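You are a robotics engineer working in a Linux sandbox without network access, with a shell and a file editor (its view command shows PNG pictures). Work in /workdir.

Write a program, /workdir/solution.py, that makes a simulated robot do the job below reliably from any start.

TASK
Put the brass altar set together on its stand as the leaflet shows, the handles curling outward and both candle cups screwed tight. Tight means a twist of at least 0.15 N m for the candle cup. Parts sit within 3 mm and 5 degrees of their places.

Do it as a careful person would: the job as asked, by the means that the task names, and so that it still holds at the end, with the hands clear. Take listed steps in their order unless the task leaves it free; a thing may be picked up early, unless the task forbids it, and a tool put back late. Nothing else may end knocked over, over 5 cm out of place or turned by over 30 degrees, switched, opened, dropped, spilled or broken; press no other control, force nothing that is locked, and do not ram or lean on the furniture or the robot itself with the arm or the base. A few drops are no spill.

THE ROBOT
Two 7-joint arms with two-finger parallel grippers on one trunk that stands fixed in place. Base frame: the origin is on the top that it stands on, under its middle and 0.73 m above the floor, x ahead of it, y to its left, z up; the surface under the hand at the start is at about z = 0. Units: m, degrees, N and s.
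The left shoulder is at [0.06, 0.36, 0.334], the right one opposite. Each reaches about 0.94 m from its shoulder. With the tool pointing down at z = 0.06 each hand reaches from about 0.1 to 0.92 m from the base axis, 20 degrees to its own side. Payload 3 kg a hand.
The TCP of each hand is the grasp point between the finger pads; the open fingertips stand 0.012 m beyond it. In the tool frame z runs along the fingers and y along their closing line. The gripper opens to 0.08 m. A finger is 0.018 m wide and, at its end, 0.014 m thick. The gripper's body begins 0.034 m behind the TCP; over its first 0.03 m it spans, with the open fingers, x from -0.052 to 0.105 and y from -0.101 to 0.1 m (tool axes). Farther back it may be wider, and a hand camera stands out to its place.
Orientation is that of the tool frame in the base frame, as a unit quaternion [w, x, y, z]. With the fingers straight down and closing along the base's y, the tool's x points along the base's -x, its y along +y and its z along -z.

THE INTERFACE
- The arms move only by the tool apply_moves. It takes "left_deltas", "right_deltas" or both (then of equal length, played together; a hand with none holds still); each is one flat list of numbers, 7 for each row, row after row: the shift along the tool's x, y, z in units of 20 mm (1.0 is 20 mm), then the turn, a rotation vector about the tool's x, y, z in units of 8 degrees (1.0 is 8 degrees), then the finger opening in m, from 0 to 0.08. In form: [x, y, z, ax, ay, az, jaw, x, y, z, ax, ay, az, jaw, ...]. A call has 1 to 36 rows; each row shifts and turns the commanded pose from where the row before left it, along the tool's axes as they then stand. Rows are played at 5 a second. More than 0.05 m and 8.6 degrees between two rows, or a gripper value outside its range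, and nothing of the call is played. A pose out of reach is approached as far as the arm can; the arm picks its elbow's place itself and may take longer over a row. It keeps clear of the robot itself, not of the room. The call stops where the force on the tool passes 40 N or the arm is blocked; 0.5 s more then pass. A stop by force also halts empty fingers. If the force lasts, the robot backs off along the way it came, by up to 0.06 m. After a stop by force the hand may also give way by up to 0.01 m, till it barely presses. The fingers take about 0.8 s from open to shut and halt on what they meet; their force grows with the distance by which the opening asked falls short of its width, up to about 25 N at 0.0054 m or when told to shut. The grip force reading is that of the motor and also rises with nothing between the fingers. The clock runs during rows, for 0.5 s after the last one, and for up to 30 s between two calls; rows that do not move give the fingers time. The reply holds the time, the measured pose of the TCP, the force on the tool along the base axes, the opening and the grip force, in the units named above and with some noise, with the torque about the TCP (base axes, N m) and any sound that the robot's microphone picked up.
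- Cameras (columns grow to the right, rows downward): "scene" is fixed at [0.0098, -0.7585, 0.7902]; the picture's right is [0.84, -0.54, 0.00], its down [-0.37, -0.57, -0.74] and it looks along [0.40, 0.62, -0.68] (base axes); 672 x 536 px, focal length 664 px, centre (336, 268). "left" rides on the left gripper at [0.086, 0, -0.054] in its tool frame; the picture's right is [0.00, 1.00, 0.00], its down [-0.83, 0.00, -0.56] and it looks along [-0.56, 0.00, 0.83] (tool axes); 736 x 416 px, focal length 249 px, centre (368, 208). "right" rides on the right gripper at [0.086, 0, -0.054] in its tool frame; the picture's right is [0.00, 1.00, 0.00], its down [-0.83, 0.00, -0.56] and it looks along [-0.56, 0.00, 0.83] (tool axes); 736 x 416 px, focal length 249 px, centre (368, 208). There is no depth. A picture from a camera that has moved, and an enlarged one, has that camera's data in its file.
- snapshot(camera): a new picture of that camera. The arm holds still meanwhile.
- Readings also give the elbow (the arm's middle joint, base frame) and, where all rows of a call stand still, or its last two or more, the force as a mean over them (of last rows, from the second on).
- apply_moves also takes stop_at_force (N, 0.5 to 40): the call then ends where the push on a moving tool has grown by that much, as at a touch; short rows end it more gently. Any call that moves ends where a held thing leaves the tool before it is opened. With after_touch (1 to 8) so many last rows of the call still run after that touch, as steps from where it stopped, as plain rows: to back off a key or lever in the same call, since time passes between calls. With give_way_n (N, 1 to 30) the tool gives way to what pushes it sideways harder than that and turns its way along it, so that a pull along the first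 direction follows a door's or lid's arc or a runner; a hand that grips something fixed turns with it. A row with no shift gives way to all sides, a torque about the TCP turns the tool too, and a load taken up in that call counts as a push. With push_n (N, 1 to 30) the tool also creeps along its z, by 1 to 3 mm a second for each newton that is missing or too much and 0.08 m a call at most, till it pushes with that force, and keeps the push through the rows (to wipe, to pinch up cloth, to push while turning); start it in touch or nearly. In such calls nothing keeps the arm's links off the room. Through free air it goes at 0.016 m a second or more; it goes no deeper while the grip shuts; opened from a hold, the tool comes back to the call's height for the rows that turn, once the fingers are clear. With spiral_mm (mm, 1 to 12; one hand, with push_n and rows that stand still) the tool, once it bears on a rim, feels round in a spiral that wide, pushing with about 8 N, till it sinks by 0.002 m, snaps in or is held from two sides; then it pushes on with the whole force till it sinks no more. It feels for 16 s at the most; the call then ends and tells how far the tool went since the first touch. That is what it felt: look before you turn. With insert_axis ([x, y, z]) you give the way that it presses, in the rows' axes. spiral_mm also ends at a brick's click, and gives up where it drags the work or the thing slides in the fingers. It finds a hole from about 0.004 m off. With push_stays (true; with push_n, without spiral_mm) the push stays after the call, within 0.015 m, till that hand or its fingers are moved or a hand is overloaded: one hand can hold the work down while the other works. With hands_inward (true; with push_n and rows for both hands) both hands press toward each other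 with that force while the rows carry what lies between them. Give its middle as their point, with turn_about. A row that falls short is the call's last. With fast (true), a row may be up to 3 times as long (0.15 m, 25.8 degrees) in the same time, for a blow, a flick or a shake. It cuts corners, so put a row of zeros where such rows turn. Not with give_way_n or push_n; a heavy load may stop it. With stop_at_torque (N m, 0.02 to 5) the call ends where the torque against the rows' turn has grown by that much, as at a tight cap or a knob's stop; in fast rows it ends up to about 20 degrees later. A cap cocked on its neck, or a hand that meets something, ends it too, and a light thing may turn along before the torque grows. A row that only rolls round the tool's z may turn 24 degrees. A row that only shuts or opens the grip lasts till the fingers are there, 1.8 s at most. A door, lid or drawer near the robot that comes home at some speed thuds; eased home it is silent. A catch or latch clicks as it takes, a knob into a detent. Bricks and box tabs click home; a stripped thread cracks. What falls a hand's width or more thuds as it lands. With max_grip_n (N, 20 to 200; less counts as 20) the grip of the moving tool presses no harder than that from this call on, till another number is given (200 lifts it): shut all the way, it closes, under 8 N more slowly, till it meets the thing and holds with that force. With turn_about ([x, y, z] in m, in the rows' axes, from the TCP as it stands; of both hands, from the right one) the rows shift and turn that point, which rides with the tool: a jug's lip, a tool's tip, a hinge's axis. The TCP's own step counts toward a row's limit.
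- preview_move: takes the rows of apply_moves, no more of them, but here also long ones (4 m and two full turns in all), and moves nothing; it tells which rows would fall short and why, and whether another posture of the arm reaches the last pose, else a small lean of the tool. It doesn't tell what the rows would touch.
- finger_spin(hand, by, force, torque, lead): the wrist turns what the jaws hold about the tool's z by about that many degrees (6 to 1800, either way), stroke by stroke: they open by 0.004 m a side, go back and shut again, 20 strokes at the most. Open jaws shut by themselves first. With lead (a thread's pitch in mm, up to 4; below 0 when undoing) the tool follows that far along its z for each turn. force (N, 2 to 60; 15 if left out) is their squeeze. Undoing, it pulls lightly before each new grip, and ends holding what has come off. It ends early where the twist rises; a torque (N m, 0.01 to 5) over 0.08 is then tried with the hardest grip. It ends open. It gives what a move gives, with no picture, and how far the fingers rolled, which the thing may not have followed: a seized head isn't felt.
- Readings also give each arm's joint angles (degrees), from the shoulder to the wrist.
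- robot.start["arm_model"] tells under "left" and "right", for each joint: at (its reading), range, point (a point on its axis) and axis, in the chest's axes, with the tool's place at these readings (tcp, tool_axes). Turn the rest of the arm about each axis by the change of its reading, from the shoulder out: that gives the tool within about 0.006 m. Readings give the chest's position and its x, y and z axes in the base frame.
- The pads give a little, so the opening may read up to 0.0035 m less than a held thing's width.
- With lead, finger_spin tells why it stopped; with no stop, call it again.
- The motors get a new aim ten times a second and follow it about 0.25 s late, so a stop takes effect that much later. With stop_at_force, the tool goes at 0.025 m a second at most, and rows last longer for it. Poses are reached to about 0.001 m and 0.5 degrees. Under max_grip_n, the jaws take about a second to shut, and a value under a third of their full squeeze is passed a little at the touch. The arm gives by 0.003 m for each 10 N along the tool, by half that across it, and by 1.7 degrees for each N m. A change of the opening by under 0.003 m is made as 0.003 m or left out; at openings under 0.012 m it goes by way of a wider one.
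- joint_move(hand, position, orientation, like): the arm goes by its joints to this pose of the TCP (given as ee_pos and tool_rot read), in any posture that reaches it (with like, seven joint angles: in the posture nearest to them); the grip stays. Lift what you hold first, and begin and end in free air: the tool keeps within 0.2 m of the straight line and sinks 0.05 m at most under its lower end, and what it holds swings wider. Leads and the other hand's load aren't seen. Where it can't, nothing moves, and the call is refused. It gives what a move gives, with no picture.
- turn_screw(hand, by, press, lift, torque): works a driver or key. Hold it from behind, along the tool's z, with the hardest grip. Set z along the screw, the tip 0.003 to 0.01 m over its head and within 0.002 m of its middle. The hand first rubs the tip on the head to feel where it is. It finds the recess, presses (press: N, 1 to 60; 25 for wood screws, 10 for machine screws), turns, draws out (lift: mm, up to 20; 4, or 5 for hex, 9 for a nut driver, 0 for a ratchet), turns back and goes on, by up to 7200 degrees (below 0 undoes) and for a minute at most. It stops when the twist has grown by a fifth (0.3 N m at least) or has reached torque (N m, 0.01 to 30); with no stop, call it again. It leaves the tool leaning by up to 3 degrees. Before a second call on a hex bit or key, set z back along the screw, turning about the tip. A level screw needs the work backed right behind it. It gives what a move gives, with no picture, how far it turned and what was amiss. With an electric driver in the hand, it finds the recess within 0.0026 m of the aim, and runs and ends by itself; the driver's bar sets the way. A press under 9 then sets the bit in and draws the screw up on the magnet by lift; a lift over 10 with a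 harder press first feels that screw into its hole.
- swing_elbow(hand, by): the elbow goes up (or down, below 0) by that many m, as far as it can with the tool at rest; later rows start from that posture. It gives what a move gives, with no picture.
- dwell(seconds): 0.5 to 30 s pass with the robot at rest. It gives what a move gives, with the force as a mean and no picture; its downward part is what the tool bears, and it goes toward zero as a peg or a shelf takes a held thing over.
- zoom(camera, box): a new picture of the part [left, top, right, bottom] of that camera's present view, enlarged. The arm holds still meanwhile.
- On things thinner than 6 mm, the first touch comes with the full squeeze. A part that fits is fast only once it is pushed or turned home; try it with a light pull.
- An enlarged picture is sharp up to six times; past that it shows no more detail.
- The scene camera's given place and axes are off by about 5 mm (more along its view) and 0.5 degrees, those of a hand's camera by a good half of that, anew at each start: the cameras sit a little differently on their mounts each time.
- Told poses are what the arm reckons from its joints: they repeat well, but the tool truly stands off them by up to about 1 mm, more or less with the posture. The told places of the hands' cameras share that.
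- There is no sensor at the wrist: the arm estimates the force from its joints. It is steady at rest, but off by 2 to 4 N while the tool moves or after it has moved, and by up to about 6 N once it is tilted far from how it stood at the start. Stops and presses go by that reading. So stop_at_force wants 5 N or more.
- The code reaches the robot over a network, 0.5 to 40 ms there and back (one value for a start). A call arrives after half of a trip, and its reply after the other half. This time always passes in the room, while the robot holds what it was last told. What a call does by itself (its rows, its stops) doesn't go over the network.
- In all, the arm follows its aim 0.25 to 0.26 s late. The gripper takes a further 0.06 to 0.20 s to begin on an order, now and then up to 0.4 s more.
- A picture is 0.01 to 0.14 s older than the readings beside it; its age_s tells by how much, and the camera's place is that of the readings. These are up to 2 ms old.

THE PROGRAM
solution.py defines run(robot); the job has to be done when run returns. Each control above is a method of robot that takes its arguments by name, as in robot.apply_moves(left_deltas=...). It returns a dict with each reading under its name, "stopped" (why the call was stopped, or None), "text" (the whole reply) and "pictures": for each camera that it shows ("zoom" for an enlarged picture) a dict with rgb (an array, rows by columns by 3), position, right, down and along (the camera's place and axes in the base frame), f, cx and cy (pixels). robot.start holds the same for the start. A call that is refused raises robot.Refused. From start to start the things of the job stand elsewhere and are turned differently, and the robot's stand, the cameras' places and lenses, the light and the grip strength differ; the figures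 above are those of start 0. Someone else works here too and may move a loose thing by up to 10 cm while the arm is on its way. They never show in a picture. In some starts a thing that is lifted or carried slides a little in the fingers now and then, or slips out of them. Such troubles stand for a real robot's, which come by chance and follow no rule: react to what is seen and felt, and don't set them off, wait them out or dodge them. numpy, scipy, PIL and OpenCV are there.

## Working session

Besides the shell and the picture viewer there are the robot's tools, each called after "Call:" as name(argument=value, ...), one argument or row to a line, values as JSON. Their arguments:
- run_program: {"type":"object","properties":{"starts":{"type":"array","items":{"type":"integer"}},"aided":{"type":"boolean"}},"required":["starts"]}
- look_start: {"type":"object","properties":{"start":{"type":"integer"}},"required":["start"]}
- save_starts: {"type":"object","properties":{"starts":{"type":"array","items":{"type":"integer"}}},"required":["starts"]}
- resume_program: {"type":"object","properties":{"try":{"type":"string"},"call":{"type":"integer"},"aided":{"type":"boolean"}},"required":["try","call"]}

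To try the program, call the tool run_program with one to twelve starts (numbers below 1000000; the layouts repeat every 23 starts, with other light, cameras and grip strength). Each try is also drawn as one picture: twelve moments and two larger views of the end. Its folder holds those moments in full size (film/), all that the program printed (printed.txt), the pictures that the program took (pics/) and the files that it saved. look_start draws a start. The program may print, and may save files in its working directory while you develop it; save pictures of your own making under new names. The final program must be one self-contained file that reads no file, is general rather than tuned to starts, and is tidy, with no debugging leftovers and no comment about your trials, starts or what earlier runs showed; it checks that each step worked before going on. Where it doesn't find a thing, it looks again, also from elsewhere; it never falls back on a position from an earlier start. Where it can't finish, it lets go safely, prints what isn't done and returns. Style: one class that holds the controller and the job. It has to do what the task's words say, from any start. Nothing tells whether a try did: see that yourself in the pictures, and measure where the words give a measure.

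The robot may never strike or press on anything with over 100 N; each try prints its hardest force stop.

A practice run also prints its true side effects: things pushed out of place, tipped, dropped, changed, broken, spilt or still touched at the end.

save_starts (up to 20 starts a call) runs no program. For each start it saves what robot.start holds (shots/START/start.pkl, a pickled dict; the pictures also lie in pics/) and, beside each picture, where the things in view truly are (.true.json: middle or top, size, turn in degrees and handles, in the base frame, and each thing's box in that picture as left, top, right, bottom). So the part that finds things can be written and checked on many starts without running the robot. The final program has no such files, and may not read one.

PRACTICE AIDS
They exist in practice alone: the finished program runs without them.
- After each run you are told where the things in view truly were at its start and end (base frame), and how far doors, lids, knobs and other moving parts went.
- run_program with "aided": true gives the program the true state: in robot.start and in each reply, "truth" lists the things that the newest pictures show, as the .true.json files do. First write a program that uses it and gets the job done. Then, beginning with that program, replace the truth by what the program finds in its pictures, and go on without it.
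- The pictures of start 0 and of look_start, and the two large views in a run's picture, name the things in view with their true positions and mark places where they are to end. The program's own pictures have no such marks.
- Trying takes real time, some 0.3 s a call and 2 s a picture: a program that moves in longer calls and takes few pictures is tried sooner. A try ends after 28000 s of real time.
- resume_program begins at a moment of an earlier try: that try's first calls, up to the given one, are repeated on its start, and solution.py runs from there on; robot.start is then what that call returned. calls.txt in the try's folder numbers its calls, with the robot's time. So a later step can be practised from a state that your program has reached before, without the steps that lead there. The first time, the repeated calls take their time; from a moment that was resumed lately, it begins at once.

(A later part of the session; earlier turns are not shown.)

View /workdir/pics/m1.png

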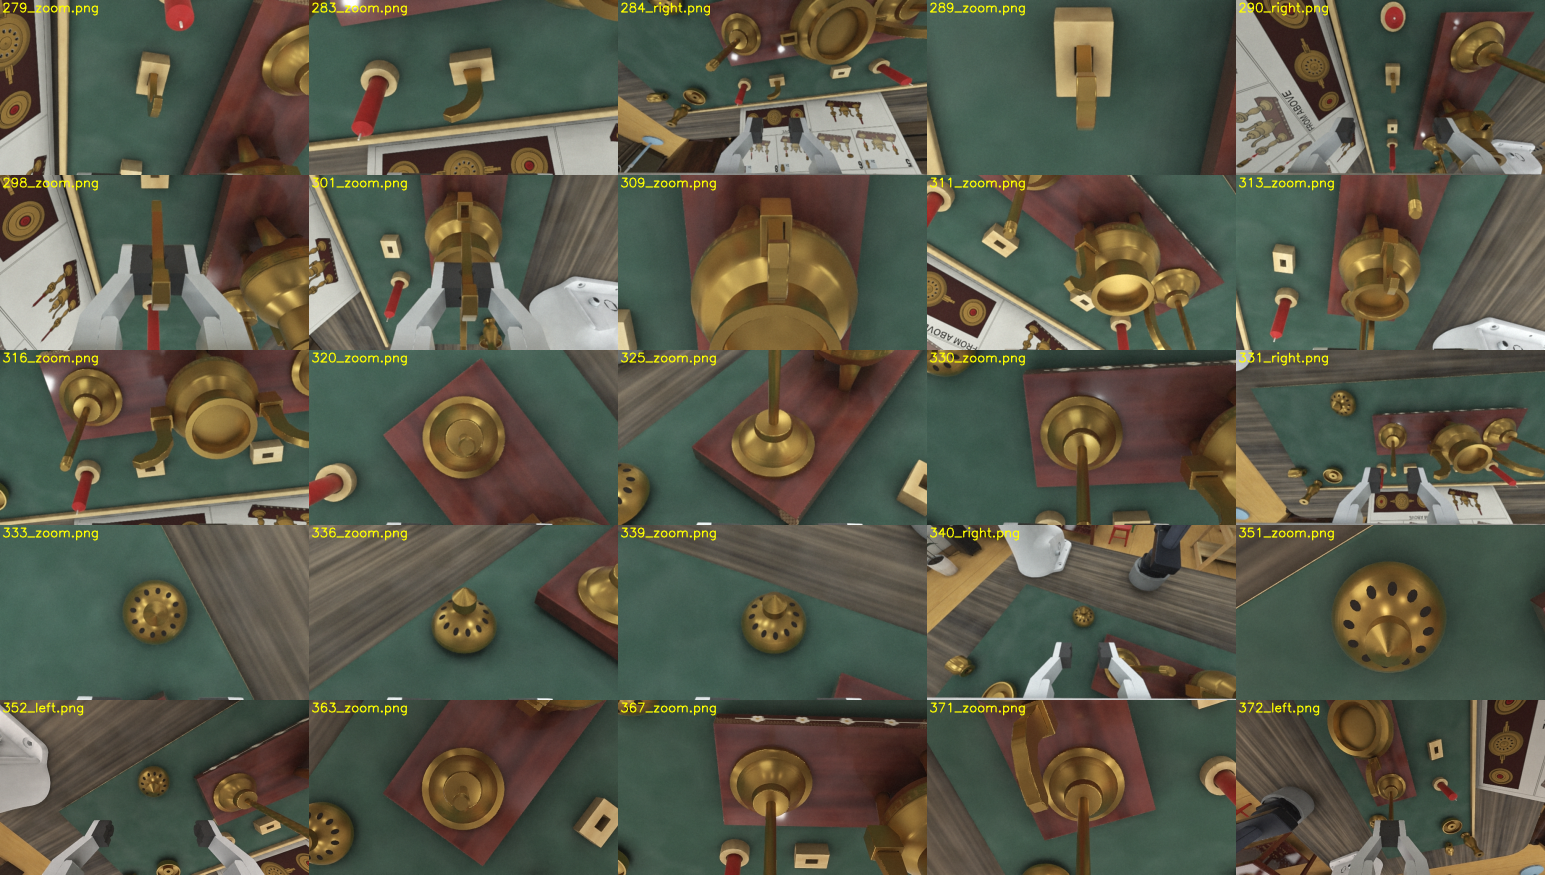

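```bash
cd /workdir && cat src/50_find.py
```

```text
    # ------------------------------------------------------------ finding things

    @staticmethod
    def grid(centre, half, step):
        """Points of a level grid about a centre; its rows run along y and its columns along x."""
        xs, ys = (step * np.arange(-round(h / step), round(h / step) + 1) for h in half)
        return centre + np.stack(np.broadcast_arrays(xs[None], ys[:, None], 0.0), -1)

    def flatten(self, view, image, grid, hidden):
        """An image laid onto a grid, and where on the grid it is not hidden."""
        pixels = self.project(view, grid)[0]
        return self.sample(image, pixels), self.sample(hidden, pixels, 255) < 64

    def find_board(self, views):
        """The pose of the felt board, with its origin 34.5 mm short of the felt's middle, or None."""
        grid = self.grid((0.4, 0, BOARD), (0.35, 0.8), 0.002)
        votes = np.zeros((2, *grid.shape[:2]))
        for view in views:
            felt, seen = self.flatten(view, (view["red"] < -0.08).astype(np.float32), grid, self.cover(view, [], 1.0))
            votes += felt * seen, seen
        felt = ndimage.binary_opening(votes[0] > 0.5 * votes[1] + 0.01, iterations=2)
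        labels, count = ndimage.label(felt)
        if not count:
            return None
        points = grid[labels == 1 + np.bincount(labels[felt] - 1).argmax()][:, :2]
        centre, size, angle = cv2.minAreaRect(points.astype(np.float32))
        if np.abs(np.sort(size) - (0.309, 0.86)).max() > 0.025:
            return None
        return shift(*centre, BOARD) @ turn(Z, (angle + 45) % 90 - 45) @ shift(-0.0345, 0, 0)

    def find_leaflet(self, views):
        """The pose of the leaflet that leans behind the board, from the bright edges of its face."""
        behind = self.board @ shift(0.305, 0, -BOARD)
        face = self.grid((0.15, 0, 0), (0.08, 0.36), 0.002)
        steps = np.zeros(len(face))
        for view in views:
            light, seen = self.flatten(view, np.log(view["rgb"][..., 2] + 20), carry(behind @ FACE, face),
                                       self.cover(view, [], 1.0))
            step = ndimage.correlate1d(np.where(seen, light, np.nan), [-1, -1, -1, 0, 1, 1, 1], axis=0)
            steps += np.nan_to_num(step).sum(1)
        width = round(0.42 / 0.002)
        offset = face[(steps[:-width] - steps[width:]).argmax(), 0, 1] + 0.21
        return behind @ shift(0, offset, 0)

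    @staticmethod
    def colour(view, kind):
        """How much each pixel looks like a part of this kind, from 0 to 1."""
        if kind == "candle":
            return np.clip((view["red"] - 0.33) / 0.15, 0, 1)
        return np.clip((view["yellow"] - 0.002 * np.maximum(view["rgb"][..., 2] - 70, 0) - 0.27) / 0.2, 0, 1)

    @staticmethod
    def hits(view, frame, low, high, rounding=0.001):
        """The mask of the pixels that look at a rectangle with rounded corners in the x-y plane of a frame."""
        camera = inverse(frame) @ view["pose"]
        rows, columns = np.indices(view["red"].shape, np.float32)
        rays = np.dstack([columns - view["centre"][0], rows - view["centre"][1], np.full_like(rows, view["f"])])
        rays = rays @ camera[:3, :3].T
        reach = -camera[2, 3] / (rays[..., 2:] + 1e-9)
        points = camera[:2, 3] + rays[..., :2] * reach
        beyond = points - np.clip(points, np.add(low, rounding), np.subtract(high, rounding))
        return (np.linalg.norm(beyond, axis=2) < rounding) & (reach[..., 0] > 0)

    def blind(self, view, known):
        """The mask of where a view can't show a loose part: off the table, at known things and behind the robot."""
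        mask = self.cover(view, known, 1.0)
        mask[~self.hits(view, self.board @ shift(0, 0, -BOARD), *TABLE, 0.1)] = 255
        mask[self.hits(view, self.leaflet["pose"] @ FACE, (0, -0.21), (0.31, 0.21))] = 255
        return widen(mask)

    def spots(self, views, kinds):
        """Points on the table at which the views agree on the colour of these kinds, the largest patch first."""
        level = self.grid((0.08, 0, 0), (0.31, 0.59), 0.003)
        grid = carry(self.board, np.array([level + z * Z for z in (-0.008, 0.003, 0.015, 0.03, 0.045)]))
        votes = np.zeros((2, *grid.shape[:3]))
        for view in views:
            tint = widen(np.max([self.colour(view, kind) for kind in kinds], 0), 1)
            tint, seen = self.flatten(view, tint, grid.reshape(-1, *level.shape[1:]), view["blind"])
            votes += np.reshape([tint * seen, seen], votes.shape)
        filled = (votes[0] > 0.75 * votes[1]) & (votes[1] > 1.5)
        labels, count = ndimage.label(filled.any(0), np.ones((3, 3)))
        patches = sorted((grid[filled & (labels == i + 1)] for i in range(count)), key=len, reverse=True)
        return [patch.mean(0) for patch in patches if len(patch) > 12]

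    def best_views(self, views, point, most=5):
        """The sharpest views of a point that look at it from different sides."""
        rated = []
        for view in views:
            pixels, depth = self.project(view, self.grid(point, (0.02, 0.02), 0.01))
            clear = (self.sample(view["blind"], pixels, 255) < 64).mean()
            if clear > 0.5:
                rated.append((depth.mean() / view["f"] / clear, unit(view["pose"][:3, 3] - point), view))
        chosen = []
        for _, side, view in sorted(rated, key=lambda entry: entry[0]):
            if side[2] > 0.4 and all(side @ other < 0.965 for other, _ in chosen):
                chosen.append((side, view))
        return [view for _, view in chosen[:most]]

    def guesses(self, kind, point, views, reach):
        """For each way to turn a part: how well its silhouette suits the views near a point, and at which pose."""
        step, solid = 0.0015, SOLIDS[kind]
        half = round((1.3 * np.linalg.norm(solid["half"]) + 0.012) / step)
        span = round(reach / step)
        places = self.grid(np.r_[point[:2], BOARD - 0.001], [span * step] * 2, step)
        barred = np.zeros((3, *places.shape[:2]), bool)
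        barred[0] = outside("board", carry(inverse(self.board), places)) > 0.025
        barred[1] = (np.abs(carry(inverse(self.board), places)[..., :2] - (0.04, 0)) < (0.135, 0.405)).all(2)
        barred[2] = kind == "stand" or outside("plinth", carry(inverse(self.stand["pose"]), places)) > 0.01
        levels = {}
        found = []
        for turned in attitudes(kind):
            centred = turned @ shift(-solid["middle"])
            height = round(BOARD - lowest(kind, centred) + (PROFILES[kind][0][1] / 1000 if kind == "stand" else 0), 3)
            centre = np.r_[point[:2], height]
            if height not in levels:
                grid = self.grid(centre, [(half + span) * step] * 2, step)
                flats = [self.flatten(view, self.colour(view, kind), grid, view["blind"]) for view in views]
                levels[height] = [((2 * tint - 1) * seen).astype(np.float32) for tint, seen in flats]
            scores = np.zeros((3, 2 * span + 1, 2 * span + 1))
            for view, flat in zip(views, levels[height]):
                eye = view["pose"][:3, 3] - centre
                shadow = np.zeros((2 * half + 1,) * 2, np.uint8)
                for piece in SHAPES[kind]:
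                    corners = carry(centred, piece[::2] if len(piece) > 8 else piece)
                    cast = eye[:2] + (corners[:, :2] - eye[:2]) * eye[2] / np.maximum(eye[2] - corners[:, 2:], 0.02)
                    cv2.fillConvexPoly(shadow, cv2.convexHull((8 * (cast / step + half)).astype(np.int32)), 1, shift=3)
                fringe = widen(shadow) - shadow
                score = cv2.matchTemplate(flat, np.float32(shadow - 0.7 * fringe), cv2.TM_CCORR) * unit(eye)[2]
                for i, drop in enumerate((0, BOARD, -PLINTH)):
                    scores[i] += ndimage.shift(score, -eye[1::-1] * drop / eye[2] / step, order=0)
            scores[barred] = -np.inf
            i, row, column = np.unravel_index(scores.argmax(), scores.shape)
            place = centre + (step * (column - span), step * (row - span), (0, -BOARD, PLINTH)[i])
            found.append((scores.max(), kind, shift(place) @ centred))
        return sorted(found, key=lambda guess: -guess[0])

    def filling(self, kind, pose, views):
        """The areas (m2) of a part's silhouettes: what has its colour, what is in sight, and all of them."""
        areas = np.full(3, 1e-9)
        for view in views:
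            inside = self.paint(view, kind, pose) > 0
            seen = inside & (view["blind"] == 0)
            pixel_size = self.project(view, pose[:3, 3])[1] / view["f"]
            areas += np.array([self.colour(view, kind)[seen].sum(), seen.sum(), inside.sum()]) * pixel_size ** 2
        return areas

    def likelihood(self, kind, pose):
        """How well a pose agrees with a part at rest, from 0.5 if it is sunk into the board or the table to 1."""
        points = carry(pose, SOLIDS[kind]["skin"])
        gap = min(points[:, 2].min(), *(outside(thing["kind"], carry(inverse(thing["pose"]), points)).min()
                                        for thing in self.things if thing["kind"] in ("board", "plinth")))
        return np.interp(gap, (-0.005, -0.0025, 0.004, 0.007), (0.5, 1, 1, 0.8))

    def trial(self, kind, pose, views):
        """The fit of a guess, with the share of it that is in sight, how much of that has its colour, and its worth."""
        prepared = self.prepare(views, dict(kind=kind, pose=pose, hand=None))
        found = self.fit(kind, pose, prepared, (0.004, 0.004, 0.004, 15, 15, 15), reach=0.004)
        found = self.fit(kind, found["pose"], prepared, (0.003, 0.003, 0.003, 10, 10, 10), reach=0.002)
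        filled, seen, whole = self.filling(kind, found["pose"], views)
        worth = (2 * filled - seen) * (0.3 + found["match"]) * self.likelihood(kind, found["pose"])
        self.tried.append((-worth, "%s%.0f %.0f/%.2f/%.2f" % (kind, lean(found["pose"]), (2 * filled - seen) * 1e6 / 2.25, found["match"], seen / whole)))
        return dict(found, kind=kind, sight=seen / whole, fill=filled / seen, worth=worth)

    def identify(self, kinds, point, views, reach=0.035, expected=()):
        """The part that best explains what the views show at a point, with the measures of its fit."""
        guesses = [guess for kind in kinds for guess in self.guesses(kind, point, views, reach)[:4]]
        guesses.sort(key=lambda guess: -guess[0])
        self.tried = []
        fits = [self.trial(kind, pose, views) for i, (score, kind, pose) in enumerate(guesses[:7])
                if not i or score > 0.7 * guesses[0][0]]
        fits += [self.trial(thing["kind"], thing["pose"], views) for thing in expected]
        best = max(fits, key=lambda found: found["worth"])
        if best["match"] < 0.45 < min(best["fill"], best["sight"]):
            fits += [self.trial(kind, pose, views) for score, kind, pose in guesses[7:] if score > 0.6 * guesses[0][0]]
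            best = max(fits, key=lambda found: found["worth"])
        if best["match"] < 0.5 < best["fill"] or best["kind"] == "censer" and lean(best["pose"]) > 15:
            middle = SOLIDS[best["kind"]]["middle"]
            fits += [self.trial(best["kind"], best["pose"] @ about(middle, turn(axis, angle)), views)
                     for axis in (X, Y, Z) for angle in (-20, 20)]
        self.tried = [text for _, text in sorted(self.tried)]
        return max(fits, key=lambda found: found["worth"])

    def visit(self, hand, point, bearing, dip, distance):
        """Brings a camera to look at a point about so; tells whether it got there."""
        ways = [(turned, steeper, farther, roll) for turned in (0, 20, -20, 40, -40) for steeper in (0, 12)
                for farther in (0, 0.06) for roll in (0, 180)]
        goals = [self.aim(point, bearing + turned, min(90, dip + steeper), distance + farther, roll)
                 for turned, steeper, farther, roll in ways]
        return self.work_with(hand) and self.reach(hand, goals, np.abs(ways) @ (0.015, 0.03, 6, 0)) is not None

    def close_views(self, point, size, dips=(88, 52, 52), hands=None, turned=0):
        """Enlarged views of a point from several sides."""
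        views = []
        hands = hands or sorted(HANDS, key=lambda hand: np.linalg.norm(self.arms[hand]["points"][0] - point)
                                - 0.35 * (hand == self.working))
        for hand in hands:
            first = heading(point - self.arms[hand]["points"][0]) + turned + self.rng.uniform(-15, 15)
            for bearing in first + np.array([0, 55, -55, 180, 120, -120]):
                if len(views) < len(dips) and self.visit(hand, point, bearing, dips[len(views)], 0.24):
                    views.append(self.photo(hand, [point], size))
        return views

    def place_room(self, views):
        """Notes the board, the furniture and the leaflet as views show them; tells whether they show the board."""
        board = self.find_board(views)
        if board is None:
            return False
        self.things = [thing for thing in self.things if thing["kind"] not in ("board", "furniture", "leaflet")]
        self.board = self.add("board", board)["pose"]
        self.add("furniture", board)
        self.leaflet = self.add("leaflet", self.find_leaflet(views))
        return True

    def find_room(self):
        """Finds the board from high above, and so what stands around it."""
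        self.add("mast", np.eye(4))
        unknown = self.add("unknown", shift(0.35, 0, 0.3))
        for hand in HANDS:
            self.slide(hand, shift(0, 0, max(0.02, 0.42 - self.tool(hand)[2, 3])) @ self.tool(hand), stride=0.04)
        views = []
        for x, dip in ((0.38, 88), (0.3, 70), (0.48, 70)):
            for hand, y in (("left", 0.08), ("left", 0.42), ("right", -0.08), ("right", -0.42)):
                if self.visit(hand, (x, y, 0), 0, dip, 0.46):
                    views.append(self.photo(hand))
            if self.place_room(views):
                unknown["pose"] = self.board @ shift(-0.05, 0, 0.15)
                return views
        return None

    def find_stand(self, views):
        """The pose of the stand near the board's middle, or None."""
        point = self.board[:3, 3] + 0.04 * Z
        for view in views:
            view["blind"] = self.blind(view, [])
        views = self.best_views(views, point)
        found = self.identify(["stand"], point, views, reach=0.12) if views else None
        return tidy("stand", found["pose"]) if found and found["fill"] > 0.6 else None

    def calibrate(self, hand):
        """Measures how a camera sits on its hand from views of the stand; gives the wide views taken meanwhile."""
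        wide, close = [], []
        for bearing, dip in ((0, 88), (180, 55), (0, 50), (90, 55), (-90, 55)):
            if self.visit(hand, self.stand["pose"][:3, 3] + 0.04 * Z, bearing, dip, 0.28):
                wide.append(self.photo(hand))
                close.append(self.photo(hand, self.skin(self.stand), 0.03))
        found = self.fit("stand", self.stand["pose"], self.prepare(close, self.stand), (0.01, 0.01, 0.003, 0.3, 0.3, 3),
                         reach=0.006, calibrate=True)
        self.note("calibrated", hand, len(close), "%.2f" % found["match"], found["pose"][:3, 3], found["mount"][:3, 3] * 1000)
        if len(close) < 3 or found["match"] < 0.65 or apart(found["mount"], np.eye(4))[1] > 1:
            return None
        self.mount[hand] = self.mount[hand] @ found["mount"]
        self.move_stand(tidy("stand", found["pose"]) @ inverse(self.stand["pose"]))
        return wide

    def side_views(self, hand, turned=0):
        """Wide views of the table on a hand's side of the stand."""
        side = 1 if hand == "left" else -1
        point = carry(self.board, np.array([(0.08, side * 0.36, 0.02)]))[0]
        return [self.photo(hand) for bearing, dip in ((0, 88), (0, 55), (side * 90, 55), (180, 60))
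                if self.visit(hand, point, bearing + turned, dip, 0.32)]

    def survey(self):
        """Finds the board, the stand and the parts; tells whether the first two were found."""
        views = self.find_room()
        if views is None:
            return False
        for hand in ("right", "left"):
            for attempt in range(3):
                if attempt or self.stand is None:
                    self.relocate_stand(views if not attempt else None)
                wide = self.calibrate(hand) if self.stand else None
                if wide:
                    break
            else:
                return False
            views += wide + self.side_views(hand)
        self.things = [thing for thing in self.things if thing["kind"] != "unknown"]
        self.take_stock(views)
        return True

    def move_stand(self, move):
        """Moves the stand and all that sits on it in the robot's picture of the room."""
        for thing in (self.stand, self.stand["holder"], *(thing for thing in self.things if thing["side"] is not None)):
            thing["pose"] = move @ thing["pose"]

    def relocate_stand(self, views=None):
        """Finds the stand, from new views unless some are given."""
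        point = self.board[:3, 3] + 0.04 * Z
        views = views or [self.photo(self.working) for bearing, dip in ((0, 88), (0, 60), (180, 65))
                          if self.visit(self.working, point, bearing + self.rng.uniform(-30, 30), dip, 0.4)]
        pose = self.find_stand(views)
        if pose is not None and self.stand is None:
            self.stand = self.add("stand", pose)
        elif pose is not None:
            self.move_stand(pose @ inverse(self.stand["pose"]))

    def missing(self):
        return [kind for kind, count in PARTS.items() if sum(thing["kind"] == kind for thing in self.things) < count]

    def take_stock(self, views):
        """Notes the missing parts that wide views show, and looks more closely at those that aren't clear."""
        for view in views:
            view["pose"] = view["tool"] @ self.mount[view["hand"]]
        self.place_room(views)
        for view in views:
            view["blind"] = self.blind(view, self.things)
        for family in (["candle"], [kind for kind in PARTS if kind != "candle"]):
            kinds = [kind for kind in family if kind in self.missing()]
            done = []
            while kinds and len(done) < 14:
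                points = [point for point in self.spots(views, kinds) if self.best_views(views, point)
                          and all(np.linalg.norm(point - other) > 0.02 for other in done)]
                if not points:
                    break
                done.append(points[0])
                chosen = self.best_views(views, points[0])
                found = self.identify(kinds, points[0], chosen)
                self.note("spot", points[0].round(3), found["kind"], "%.2f %.2f" % (found["match"], found["fill"]), len(chosen), *self.tried[:3])
                thing = self.add(found["kind"], tidy(found["kind"], found["pose"]))
                thing["doubtful"] = found["match"] < 0.45 or found["sight"] < 0.55 or len(chosen) < 3
                for view in views:
                    view["blind"] |= widen(self.paint(view, thing["kind"], thing["pose"]))
        self.settle_doubts()
        for kind, count in PARTS.items():
            if sum(thing["kind"] == kind for thing in self.things) > count:
                for thing in self.loose(kind):
                    self.inspect(thing)

    def settle_doubts(self):
        for thing in self.loose(*PARTS):
            if thing["doubtful"]:
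                self.inspect(thing)

    def loose(self, *kinds):
        """The parts of these kinds that are neither held nor seated."""
        return [thing for thing in self.things
                if thing["kind"] in kinds and thing["side"] is None and not thing["hand"]]

    def search(self):
        """Looks over the table for the parts that are missing, again and from elsewhere if need be."""
        for turned in (0, 45, -45):
            views = []
            for hand in sorted(HANDS, key=lambda hand: hand != self.working):
                if self.missing():
                    views += [self.photo(hand) for bearing, dip in ((0, 88), (0, 60), (180, 60))
                              if self.visit(hand, self.board[:3, 3] + 0.05 * X, bearing + turned, dip, 0.38)]
                    views += self.side_views(hand, turned)
                    self.audit(views)
                    self.settle_doubts()
                    self.take_stock(views)
        self.lost = self.missing()

    def audit(self, views):
        """Doubts loose parts that views don't show in their places, once a place; tells whether any is in doubt."""
        fixed = [thing for thing in self.things
                 if thing["kind"] in WOODEN or thing["side"] is not None or thing["hand"]]
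        views = [dict(view, blind=self.blind(view, fixed)) for view in views]
        for thing in self.loose(*PARTS):
            point = self.middle(thing)
            filled, seen, _ = self.filling(thing["kind"], thing["pose"], self.best_views(views, point, 3))
            if seen > 2e-4 and filled < 0.25 * seen and all(np.linalg.norm(point - old) > 0.01 for old in self.alarms):
                self.note("gone", thing["kind"], point, filled / seen)
                self.alarms.append(point)
                thing["doubtful"] = True
        return any(thing["doubtful"] for thing in self.things)

    def inspect(self, thing):
        """Looks closely at a loose part and notes it anew; gives it, or None where no part is seen there."""
        thing["doubtful"] = True
        kinds = [kind for kind, count in PARTS.items() if (kind == "candle") == (thing["kind"] == "candle")
                 and sum(other["kind"] == kind and other["side"] is not None for other in self.things) < count]
        point, views, found = self.middle(thing), [], dict(match=0, count=0, fill=0, sight=0)
        for turned in (0, 90, -90):
            size = 0.1 if turned or thing["kind"] == "censer" else 0.07
            views = views[-3:] + self.close_views(point, size, turned=turned)
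            for view in views:
                view["blind"] = self.blind(view, self.others(thing, thing["holder"]))
            if len(views) > 1:
                found = self.identify(kinds, point, views, expected=[thing])
                self.note("inspect", thing["kind"], point.round(3), len(views), found["kind"], "%.2f %.2f" % (found["match"], found["fill"]), found["pose"][:3, 3], "lean %.1f" % lean(found["pose"]), *self.tried[:3])
                if found["match"] > 0.5 and found["sight"] > 0.4 or found["fill"] < 0.4 or found["sight"] < 0.15:
                    break
                point = self.middle(found)
        self.forget(thing)
        outlined = found["match"] > 0.65 and found["count"] > 40
        if found["match"] < 0.3 or found["fill"] < 0.6 or found["sight"] < 0.3 and not outlined:
            return None
        thing = self.add(found["kind"], tidy(found["kind"], found["pose"]))
        if thing["kind"] == "censer" and lean(thing["pose"]) < 15:
            self.settle_heading(thing)
        return thing

    def settle_heading(self, censer):
        """Tells from low views of its legs which way round a censer stands, since its body is alike both ways."""
        views = self.close_views(censer["pose"][:3, 3] + 0.02 * Z, 0.06, (25, 25))
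        for view in views:
            view["blind"] = self.blind(view, self.others(censer))
        poses = censer["pose"], censer["pose"] @ turn(Z, 180)
        self.note("heading", len(views), [round(1e6 * self.filling("censer", pose, views) @ (2, -1, 0)) for pose in poses], "%.0f" % heading(poses[0][:3, 0]))
        censer["pose"] = max(poses, key=lambda pose: self.filling("censer", pose, views) @ (2, -1, 0))
```

```bash
cd /workdir && cat src/20_shapes.py src/40_see.py
```

```text
# ---------------------------------------------------------------- the things
# A shape is a list of convex pieces, each given by its corner points. A part's z runs up from its foot.

def lathe(profile, sides, x=0.0, y=0.0):
    """The pieces of a turned body, from its profile of (radius, height) in mm."""
    profile = np.array(profile, float)
    steps = np.diff(profile, axis=0)
    hollows = 1 + np.flatnonzero(steps[:-1, 0] * steps[1:, 1] < steps[:-1, 1] * steps[1:, 0])
    angles = np.linspace(0, 2 * np.pi, sides, endpoint=False)
    runs = [profile[a:b + 1] for a, b in zip([0, *hollows], [*hollows, len(profile)])]
    return [np.concatenate([np.c_[x + r * np.cos(angles), y + r * np.sin(angles), np.full(sides, z)]
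                            for r, z in run]) / 1000 for run in runs if run[-1, 1] > run[0, 1]]


def plate(corners, thickness):
    """A piece from its corners (y, z) and its thickness along x, in mm."""
    return np.array([(x, y, z) for y, z in corners for x in (-thickness / 2, thickness / 2)]) / 1000


def block(xs, ys, zs):
    """A piece from its spans in mm."""
    return np.array([(x, y, z) for x in xs for y in ys for z in zs]) / 1000


ROD_Y, ROD_TOP, COLLAR, PLINTH, BOARD = 0.122, 0.146, 0.052, 0.024, 0.012
EAR_Y, EAR_TOP = 0.046, 0.0793
LEGS = ((14.5, 25.1), (-29, 0), (14.5, -25.1))
PROFILES = {
    "stand": [(33.9, 27.9), (33.9, 28), (27.5, 31), (25, 37), (13.7, 46.5), (13.7, 52), (3.7, 52), (3.7, 143.7),
              (2.5, 146)],
    "censer": [(8, 27), (22, 30), (33.7, 35.5), (42, 49.3), (42, 59.5), (35.3, 73.2), (25.5, 79.3), (25.5, 99.9),
               (28.1, 99.9), (28.1, 102.9)],
    "leg": [(5.5, 0.2), (5.5, 9), (7.6, 23), (9.5, 36)],
    "lid": [(18.5, 0), (21.3, 2), (21.3, 8), (28, 8), (28, 10.4), (24.3, 17.4), (13.6, 26.2), (4.9, 28.3), (4.9, 31.2),
            (9.5, 35.2), (9.5, 45), (1, 55)],
    "stem": [(13.95, 0), (13.95, 4), (9, 8), (16.8, 21.5), (16.1, 30.5), (9.5, 43), (8.4, 55), (12, 60.1), (12, 66)],
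    "pan": [(14, 0), (14, 4.2), (28.05, 8), (28.05, 18)],
    "cup": [(11, 0), (11, 2.9), (9, 6), (14.25, 14.1), (14.25, 36.1)],
    "candle": [(6, 0), (8, 3), (8, 70), (3, 75)],
    "ring": [(15.7, 0), (15.7, 14)],
}
HANDLE_RUNGS = [((-7.6, 13.3), (7.6, 13.3)), ((-6.9, 28.9), (4.5, 29.2)), ((-8.1, 42.7), (3.4, 41.6)),
                ((-3.3, 57.2), (6.4, 51.9)), ((5.5, 66.3), (11.6, 57.1)), ((16.9, 69.3), (18.4, 59.3)),
                ((22.5, 65.6), (20.6, 60.1))]
ROUND = ("lid", "stem", "pan", "cup", "candle")


def build_shapes(sides):
    shapes = {kind: lathe(PROFILES[kind], sides) for kind in ("censer", "ring", *ROUND)}
    shapes["stand"] = [piece for side in (-1, 1) for piece in lathe(PROFILES["stand"], sides, y=side * 1000 * ROD_Y)]
    shapes["censer"] += [piece for x, y in LEGS for piece in lathe(PROFILES["leg"], sides // 2, x, y)]
    shapes["censer"] += [block((-6.5, 6.5), (side * 36.5, side * 55.5), (59.8, 1000 * EAR_TOP)) for side in (-1, 1)]
    shapes["handle"] = [block((-3, 3), (-5.8, 5.8), (0, 13.3))]
    shapes["handle"] += [plate(a + b, 6) for a, b in zip(HANDLE_RUNGS, HANDLE_RUNGS[1:])]
    shapes["block"] = [block((-12.3, 12.3), (-18.3, 18.3), (-2, 12))]
    shapes["plinth"] = [block((-52, 52), (-165, 165), (0, 1000 * PLINTH))]
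    shapes["leaflet"] = [carry(turn(Z, -90), plate([(-105, 0), (100, 0), (70, 275), (45, 275), (-105, 12)], 428))]
    shapes["board"] = [block((-120, 200), (-430, 430), (-1000 * BOARD, 0)), block((189, 200), (-430, 430), (0, 16))]
    shapes["furniture"] = [block((-600, 450), (593, 1200), (-700, 85)), block((-600, 450), (640, 1200), (0, 150)),
                           block((-50, 400), (640, 1200), (0, 290)), block((430, 1000), (-900, 200), (-700, 220))]
    shapes["unknown"] = [block((-150, 600), (-900, 900), (-700, 0))]
    shapes["mast"] = [block((-90, 30), (-60, 60), (0, 1100))]
    return shapes


def build_solid(pieces):
    """The face planes of each piece, the middle and half size of the whole, and points on its skin."""
    hulls = [ConvexHull(piece) for piece in pieces]
    skin = np.concatenate([hull.points[hull.simplices[:, i]] * t + hull.points[hull.simplices[:, i - 1]] * (1 - t)
                           for hull in hulls for i in range(3) for t in (0, 0.25, 0.5, 0.75)])
    low, high = skin.min(0), skin.max(0)
    bevels = unit([v for v in np.mgrid[-1:2, -1:2, -1:2].reshape(3, -1).T if v.any()])
    planes = [np.unique(np.r_[hull.equations, np.c_[bevels, -(hull.points @ bevels.T).max(0)]].round(6), axis=0)
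              for hull in hulls]
    return dict(planes=planes, middle=(low + high) / 2, half=(high - low) / 2,
                skin=skin[np.unique((skin / 0.009).round(), axis=0, return_index=True)[1]])


def outside(kind, points):
    """How far points, given in a thing's frame, lie outside it; near its edges the figure falls a little short."""
    return np.min([(points @ planes[:, :3].T + planes[:, 3]).max(-1) for planes in SOLIDS[kind]["planes"]], 0)


SHAPES = build_shapes(40)
SOLIDS = {kind: build_solid(pieces) for kind, pieces in build_shapes(16).items()}
SCENERY = ("plinth", "leaflet", "board", "furniture", "mast", "unknown")
PARTS = {"censer": 1, "handle": 2, "lid": 1, "stem": 2, "pan": 2, "cup": 2, "candle": 2}
STEPS = [(kind, side) for kind, count in PARTS.items() for side in ((0,) if count == 1 else (1, -1))]
HOLDERS = {"handle": "block", "candle": "ring", "stand": "plinth"}
WOODEN = tuple(HOLDERS.values())
TABLE, FELT = ((-0.5, -0.58), (0.39, 0.59)), ((-0.12, -0.43), (0.189, 0.43))
FACE = shift(-0.097, 0, 0) @ turn(Y, -60)
RESTING_TILTS = {"censer": (0, 81, 109, 180), "lid": (0, 30, 115), "stem": (0, 90, 180), "pan": (0, 30, 150, 180),
                 "cup": (0, 90, 180), "candle": (0, 70, 90), "handle": (0, 90), "stand": (0,)}
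RESTING_ROLLS = {("censer", 109): (-30, 0, 30, 150, 180, 210), ("handle", 90): (-45, 0, 45, 135, 180, 225)}
LAYING_TILTS = {"censer": (0, 109), "lid": (0, 115), "stem": (0, 90), "pan": (0,), "cup": (0, 90, 110), "candle": (90,),
                "handle": (90, -90)}


def attitudes(kind):
    """The ways in which a part may be turned while it rests."""
    headings = {0: [0], 180: [0]} if kind in ROUND else {0: range(-30, 31, 5)} if kind == "stand" else {}
    return [turn(Z, angle) @ turn(Y, tilt) @ turn(Z, roll) for tilt in RESTING_TILTS[kind]
            for roll in RESTING_ROLLS.get((kind, tilt), [0])
            for angle in headings.get(tilt, range(0, 360, 30 if kind == "pan" else 15))]


def lowest(kind, pose):
    return min(carry(pose, piece)[:, 2].min() for piece in SHAPES[kind])


def tidy(kind, pose):
    """The same pose, made to rest exactly upright or flat where it nearly does; a round part's y is made level."""
    tilt, middle = lean(pose), SOLIDS[kind]["middle"]
    tilt = 0 if tilt < 2.5 or kind == "stand" else 180 if tilt > 177.5 else tilt
    flat = kind == "handle" and abs(pose[2, 0]) > 0.998
    if kind in ROUND or flat:
        turned = turn(Z, heading(pose[:3, 2]) if 0 < tilt < 180 else 0) @ turn(Y, 90 if flat else tilt)
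        turned = turned @ turn(Z, 180 * (flat and pose[2, 0] > 0))
    elif tilt == 0:
        turned = turn(Z, heading(pose[:3, 0]))
    else:
        return pose
    pose = shift(carry(pose, middle[None])[0]) @ turned @ shift(-middle)
    gap = min((level - lowest(kind, pose) for level in (0, BOARD, BOARD + PLINTH)), key=abs)
    rests = flat or kind in ROUND and tilt in (0, 180)
    return shift(0, 0, gap * (rests and abs(gap) < 0.003)) @ pose


# Where each part goes: what it sits on, its height there, how deep it engages, and the parts to aim by.
SEATS = {
    "censer": ("stand", 0.0172, 0.007, ("stand",)),
    "handle": ("censer", 0.066, 0.0133, ("censer",)),
    "lid": ("censer", 0.0947, 0.0085, ("censer",)),
    "stem": ("stand", COLLAR, 0.094, ("stand",)),
    "pan": ("stand", 0.118, 0.028, ("stand", "stem")),
    "cup": ("stand", 0.1385, 0.0075, ("stand", "pan", "stem")),
    "candle": ("stand", 0.151, 0.019, ("cup", "pan")),
}
CUP_HOME, PITCH, TWIST = 0.134, 1.25, 0.3
UPRIGHT, FLIPPED = np.eye(4), shift(0, 0, 0.016) @ turn(Y, 180)
MOST_BUMPS = 4

# The ways to hold each part: the point between the pads (mm) with the part's slant there, the width (mm), how far
# toward the fingertips that point lies (mm), the hand's headings about the part, its tilts from it, and a cost. Those
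# that cost SPARE or more serve where no other does, and those that cost WEAK only to slide a part.
SPARE, WEAK = 2, 5
ALL_ROUND = range(0, 360, 15)
FINE, FINER = (*ALL_ROUND, -7.5, 7.5, 172.5, 187.5), np.arange(0, 360, 7.5)
CUP_TILTS = (0, 15, 30, 40, 50, 60, 75, 90, 105, 120, 130, 140, 150)
SIDEWAYS = (45, 60, 75, 90, 105, 120, 135)
HANDLE_WAISTS = ((0, 10, 0, 14), (-1.8, 35, -5, 12), (-0.6, 48, 17, 11), (5, 58, 44, 11), (13, 63, 74, 11),
                 (19.5, 63.6, 105, 10))
HOLDS = {
    "censer": [((0, 0, 89.7), 0, 51, 3, ALL_ROUND, (0, 10, 20, 60, 70, 80, 90), 0),
               *(((x, y, 6), 0, 12.5, 4, ALL_ROUND, (90, 110, 130, 150), WEAK) for x, y in LEGS)],
    "lid": [((0, 0, 40), 0, 19, 4, ALL_ROUND, (0, 15, 30, *SIDEWAYS[:-1]), 0),
            ((0, 0, 11), 0, 56, 4, ALL_ROUND, SIDEWAYS, SPARE)],
    "stem": [((0, 0, 62), 0, 24, 4, ALL_ROUND, (0, 15, 30), 0), ((0, 0, 26), 0, 33, 4, FINE, SIDEWAYS, 0.5),
             ((0, 0, 26), 0, 33, 8, FINE, SIDEWAYS, SPARE), ((0, 0, 62), 0, 24, 7, FINE, SIDEWAYS[:4], SPARE + 1),
             ((0, 0, 3), 0, 28, 7, FINE, SIDEWAYS[3:], SPARE + 1),
             *(((0, 0, 33), 90, 66, depth, FINER, (90,), SPARE + depth / 8) for depth in (4, 9, 14))],
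    "pan": [((0, 0, 13), 0, 56, 4, ALL_ROUND, (0, 10, 20, 30, 45, 60, 75, 90), 0),
            ((0, 0, 14), 0, 56, 7, ALL_ROUND, (10, 20, 30, 45, 60), SPARE),
            ((0, 0, 11), 0, 56, 7, ALL_ROUND, (150, 160, 170, 180), SPARE),
            ((0, 0, 8), 0, 56, 7, ALL_ROUND, (135, 150, 160), SPARE + 1)],
    "cup": [((0, 0, 26), 0, 28.5, 4, FINE, CUP_TILTS, 0), ((0, 0, 26), 0, 28.5, 8, FINE, CUP_TILTS, SPARE),
            ((0, 0, 18), 0, 28.5, 6, FINE, CUP_TILTS[4:], SPARE), ((0, 0, 33), 0, 28.5, 6, FINE, SIDEWAYS[:5], SPARE),
            ((0, 0, 2), 0, 23, 7, FINE, CUP_TILTS[7:], SPARE + 1),
            *(((0, 0, 18), 90, 36, depth, FINER, (90,), SPARE + depth / 8) for depth in (4, 9, 14))],
    "candle": [((0, 0, 54), 0, 16, 3, ALL_ROUND, (0, 15, 30), 0), ((0, 0, 48), 0, 16, 7, FINE, SIDEWAYS[:4], 0.3),
               *(((0, 0, z), 0, 16, 8, FINE, SIDEWAYS[1:6], SPARE) for z in (9, 22, 35, 58, 68))],
    "handle": [((0, -1.5, 45), 0, 6, 3, (90, 270), (0, 15, 30, 45, 60, 90), 0),
               ((0, -1.5, 45), 0, 6, 7, (90, 270), (30, *SIDEWAYS[:4]), SPARE),
               ((0, -0.6, 47), 17, 11, 6, (0, 180), (60, 75), SPARE),
               ((0, -3, 40.4), 17, 11, 14.5, (0, 180), (60,), SPARE),
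               ((0, -3.4, 39), 17, 11, 17, (0, 180), (45,), SPARE),
               ((0, -1.3, 51.5), 44, 11, 14.5, (0, 180), (60,), SPARE + 1),
               ((0, -2.3, 50.5), 44, 11, 17, (0, 180), (45,), SPARE + 1),
               *(((0, y, z), slant, width, depth, (0, 180), tilts, SPARE + 1) for y, z, slant, width in HANDLE_WAISTS
                 for depth, tilts in ((11, (90,)), (13, (70, 110)), (15.5, (55, 125))))],
}


def end_on(kind, grip):
    """Tells whether the hand's camera looks along the axis of a round part in the fingers, so that no lean shows."""
    return kind in ROUND and abs(unit(MOUNT[:3, 3] - PINCH) @ grip[:3, 2]) > 0.93


def build_grips(kind):
    """Tool poses in the part's frame with their widths, costs, styles and ranks; a style's differ only in heading."""
    rows = []
    for number, (point, slant, width, depth, angles, tilts, cost) in enumerate(HOLDS[kind]):
        balls = hand_balls(width / 1000 + 0.01)
        for tilt in sorted({*tilts, *(-tilt for tilt in tilts)}):
            for angle in angles:
                turned = turn(Z, angle) @ turn(X, -slant) if kind in ROUND else turn(X, -slant) @ turn(Z, angle)
                tool = shift(np.divide(point, 1000)) @ turned @ turn(Y, tilt) @ DOWN @ shift(0, 0, -depth / 1000)
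                if (outside(kind, carry(tool, balls[:, :3])) - balls[:, 3]).min() > -0.001:
                    extra = min(abs(tilt), 90) / 60 + 2 * (kind == "cup" and end_on(kind, inverse(tool)))
                    rows.append((tool, width / 1000, cost + extra, 1000 * number + tilt, cost))
    return dict(zip(("tools", "widths", "costs", "styles", "ranks"), map(np.array, zip(*rows))))


GRIPS = {kind: build_grips(kind) for kind in HOLDS}
STANDOFF = shift(0, 0, -0.07)

    # ------------------------------------------------------------ seeing

    def view_of(self, hand, picture):
        """A picture with its camera's pose, its colour measures and the balls of the robot that may hide things."""
        told = shift(picture["position"])
        told[:3, :3] = Rotation.from_matrix(np.c_[picture["right"], picture["down"], picture["along"]]).as_matrix()
        tool = told @ inverse(MOUNT)
        self.offsets[hand].append(tool[:3, 3] - self.state[hand + "_ee_pos"])
        tool[:3, 3] -= np.median(self.offsets[hand], 0)
        rgb = cv2.GaussianBlur(picture["rgb"].astype(np.float32), (0, 0), 0.7)
        logs = np.log(rgb + 6)
        balls = []
        for arm in HANDS:
            own = hand_balls(self.width(arm))
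            centres, radii, _ = self.arm_balls(arm, self.joints(arm))
            own[:, :3] = carry(self.tool(arm), own[:, :3])
            balls += [own[:FINGER_BALLS]] if arm == hand else [own]
            balls += [np.c_[centres[0], radii + 0.015][:8 if arm == hand else None]]
        return dict(hand=hand, tool=tool, pose=tool @ self.mount[hand], f=picture["f"], balls=np.concatenate(balls),
                    centre=np.array([picture["cx"], picture["cy"]]) - 0.5, rgb=rgb, yellow=logs[..., 1] - logs[..., 2],
                    red=0.6 * (logs[..., 0] - logs[..., 1]), gold=(rgb[..., 1] - rgb[..., 2]) / 75)

    @staticmethod
    def project(view, points):
        """The pixels and the depths of points."""
        local = (points - view["pose"][:3, 3]) @ view["pose"][:3, :3]
        depth = np.maximum(local[..., 2], 0.01)
        return np.clip(view["f"] * local[..., :2] / depth[..., None] + view["centre"], -2e4, 2e4), depth

    @staticmethod
    def sample(image, pixels, outside=0.0):
        pixels = pixels.astype(np.float32)
        return cv2.remap(image, pixels[..., 0], pixels[..., 1], cv2.INTER_LINEAR, borderValue=(outside,) * 3)

    def paint(self, view, kind, pose, mask=None):
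        """Adds a part's silhouette to a mask."""
        mask = np.zeros(view["red"].shape, np.uint8) if mask is None else mask
        for piece in SHAPES[kind]:
            pixels, depth = self.project(view, carry(pose, piece))
            if depth.min() > 0.01:
                cv2.fillConvexPoly(mask, cv2.convexHull(np.round(pixels * 8).astype(np.int32)), 255, shift=3)
        return mask

    def cover(self, view, others, depth):
        """The mask of what a view can't tell about a part at some depth: other parts, and the robot in front."""
        mask = np.zeros(view["red"].shape, np.uint8)
        for other in others:
            if other["kind"] not in SCENERY and not other["doubtful"]:
                self.paint(view, other["kind"], view["tool"] @ other["grip"] if other["hand"] else other["pose"], mask)
        mask[max(0, int(self.project(view, carry(view["tool"], BODY_EDGE))[0][0, 1])):] = 255
        pixels, depths = self.project(view, view["balls"][:, :3])
        for pixel, distance, radius in zip(pixels, depths, view["balls"][:, 3]):
            if radius + 0.01 < distance < depth + radius + 0.02:
                size = view["f"] * (radius + 0.0015) / distance
                cv2.circle(mask, np.round(pixel).astype(int).tolist(), int(size), 255, -1)
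        return mask

    def prepare(self, views, thing):
        """Views with what hides a thing in them; for a held thing they stand in the tool frame."""
        prepared = []
        for view in views:
            frame = inverse(view["tool"]) if thing["hand"] else np.eye(4)
            place = view["tool"][:3, 3] if thing["hand"] else self.middle(thing)
            others = [other for other in self.others(thing) if not thing["hand"] or other["kind"] not in WOODEN]
            hidden = self.cover(view, others, self.project(view, place)[1])
            prepared.append(dict(view, hidden=hidden, pose=frame @ view["pose"]))
        return prepared

    def outline(self, view, kind, pose):
        """Points of a part (in its own frame) on its visible outline, and the outline's normals in the picture."""
        points, normals = [], []
        spacing = max(2.5, 0.0008 * view["f"] / self.project(view, pose[:3, 3])[1])
        for piece in SHAPES[kind]:
            pixels = self.project(view, carry(pose, piece))[0]
            hull = cv2.convexHull(pixels.astype(np.float32), returnPoints=False)[:, 0]
            after = np.roll(hull, -1)
            edges = pixels[after] - pixels[hull]
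            lengths = np.linalg.norm(edges, axis=1) + 1e-9
            ends = np.cumsum(lengths)
            marks = np.arange(spacing / 2, min(ends[-1], 6000), spacing)
            i = np.searchsorted(ends, marks)
            rest = ((ends[i] - marks) / lengths[i])[:, None]
            points.append(piece[hull[i]] * rest + piece[after[i]] * (1 - rest))
            normals.append(edges[i, ::-1] * (1, -1) / lengths[i, None])
        points, normals = np.concatenate(points), np.concatenate(normals)
        if not len(points):
            return points, normals
        across = self.project(view, carry(pose, points))[0][:, None] + normals[:, None] * np.array([[-3], [2], [4]])
        keep = self.sample(view["hidden"], across, 255).max(1) < 64
        keep &= self.sample(self.paint(view, kind, pose), across[:, 1:]).max(1) < 128
        return points[keep], normals[keep]

    def edges(self, view, kind, pixels, normals, reach):
        """How far along each normal the part's colour ends, in pixels, and how clear that edge is (0 to 1)."""
        stride = max(1.0, reach / 8)
        marks = np.arange(-11, 12) * stride
        tint = self.sample(view[{"candle": "red", "stand": "gold"}.get(kind, "yellow")],
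                           pixels[:, None] + normals[:, None] * marks[:, None], np.nan)
        tint = np.clip(tint, 0.15, 0.75)
        drop = np.nan_to_num(ndimage.correlate1d(tint, np.array([1, 1, 1, 0, -1, -1, -1]) / 3, axis=1)[:, 3:-3])
        marks = marks[3:-3]
        best = (drop * np.exp(-0.5 * (marks / (1.5 * reach)) ** 2)).argmax(1)
        clear = np.clip(drop[np.arange(len(best)), best] / 0.12 - 0.6, 0, 1)
        offsets = marks[best]
        if stride == 1:
            near = offsets[:, None] + np.arange(-3.5, 4, 0.5)
            colours = self.sample(view["rgb"], pixels[:, None] + normals[:, None] * near[..., None])
            change = colours[:, :-2] - colours[:, 2:]
            change = np.maximum((change * (colours[:, 1] - colours[:, -2])[:, None]).sum(2), 0)
            weights = np.maximum(change - 0.5 * change.max(1, keepdims=True), 0) + 1e-9
            offsets = (weights * near[:, 1:-1]).sum(1) / weights.sum(1)
        return offsets, clear

    def residuals(self, view, kind, pose, pivot, width):
        """For each outline point: how it answers to a step of the part and of the camera, its distance from the
        edge that is found within some width, how clear that edge is, and how exact it can be."""
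        points, normals = self.outline(view, kind, pose)
        if len(points) < 3:
            return np.zeros((0, 15))
        points = carry(pose, points)
        pixels, depth = self.project(view, points)
        pixel_size = depth / view["f"]
        offsets, clear = self.edges(view, kind, pixels, normals, max(3, width / pixel_size.mean()))
        local = np.c_[normals, -(normals * (pixels - view["centre"])).sum(1) / view["f"]]
        push = local @ view["pose"][:3, :3].T
        swing = np.cross(local, carry(inverse(view["pose"]), points))
        return np.c_[push, np.cross(points - pivot, push), -local, swing,
                     offsets * pixel_size, clear, np.maximum(0.0002, 0.6 * pixel_size)]

    def fit(self, kind, pose, views, doubt, pivot=None, reach=0.005, calibrate=False):
        """Moves a part till its outline lies on the edges in prepared views.

        The doubt is the spread of its pose along (m) and about (degrees) the axes, about a pivot. Each of several
        views may stand a little off its told place. The result has the pose, the match (the share of the outline
        that lies on an edge), the count of outline points and, when calibrating, the step of the camera's mount.
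        """
        views = [dict(view) for view in views]
        pivot = carry(pose, SOLIDS[kind]["middle"][None])[0] if pivot is None else np.array(pivot, float)
        prior = np.diag(np.r_[doubt[:3], np.radians(doubt[3:]), [0.004] * 3 + [0.01] * 3 if calibrate else [1e-7] * 6,
                              [3e-4 if len(views) > 1 else 1e-7] * (3 * len(views))] ** -2.0)
        total = np.zeros(len(prior))
        for width in (*np.geomspace(reach, 0.0008, 6), 0.0008):
            found = [self.residuals(view, kind, pose, pivot, width) for view in views]
            counts = [len(part) for part in found]
            if sum(counts) < 10:
                return dict(pose=pose, match=0.0, count=0, mount=np.eye(4))
            found, owners = np.concatenate(found), np.repeat(np.eye(len(views)), counts, 0)
            rows = np.c_[found[:, :12], -(owners[:, :, None] * found[:, None, :3]).reshape(len(found), -1)]
            errors, clear, scales = found[:, 12:].T
            step = np.zeros(len(prior))
            for slack in (1.0, 0.5, 0.3, 0.25, 0.25):
                misses = (errors - rows @ step) / np.maximum(scales, slack * width)
                weights = clear / (1 + misses ** 2) ** 2 / (4 * scales + width / 2) ** 2
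                step = np.linalg.solve(prior + rows.T @ (rows * weights[:, None]),
                                       rows.T @ (weights * errors) - prior @ total)
            total += step
            pose = about(pivot, nudge(step)) @ pose
            pivot = pivot + step[:3]
            for view, offset in zip(views, step[12:].reshape(-1, 3)):
                view["pose"] = shift(offset) @ view["pose"] @ nudge(step[6:12])
        good = (clear > 0.3) & (np.abs(errors - rows @ step) < 0.0002 + 1.5 * scales)
        return dict(pose=pose, match=good.mean(), count=len(good), mount=nudge(total[6:12]))

    def photo(self, hand, points=None, margin=0.015):
        """A view from the hand's camera, enlarged to take in some points with a margin around them."""
        full = self.robot.start["pictures"][hand]
        size = np.array(full["rgb"].shape[1::-1])
        zoom = 1.0
        if points is not None:
            pixels, depth = self.project(dict(pose=self.tool(hand) @ self.mount[hand], f=full["f"], centre=size / 2),
                                         np.array(points))
            border = full["f"] * margin / depth[:, None]
            low, high = np.clip((pixels - border).min(0), 0, size), np.clip((pixels + border).max(0), 0, size)
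            zoom = min(5.5, (size / (high - low + 1)).min())
        if zoom < 1.1:
            return self.view_of(hand, self.call("snapshot", camera=hand)["pictures"][hand])
        half = size / zoom / 2
        middle = np.clip((low + high) / 2, half, size - half)
        box = np.r_[middle - half, middle + half].round().astype(int).tolist()
        return self.view_of(hand, self.call("zoom", camera=hand, box=box)["pictures"]["zoom"])

    @staticmethod
    def aim(point, bearing, dip, distance, roll=0):
        """The tool pose that makes its camera look at a point along a bearing, dipping below the level."""
        camera = shift(point) @ turn(Z, bearing + 90) @ turn(X, 90 + dip) @ shift(0, 0, -distance) @ turn(Z, roll)
        return camera @ inverse(MOUNT)
```

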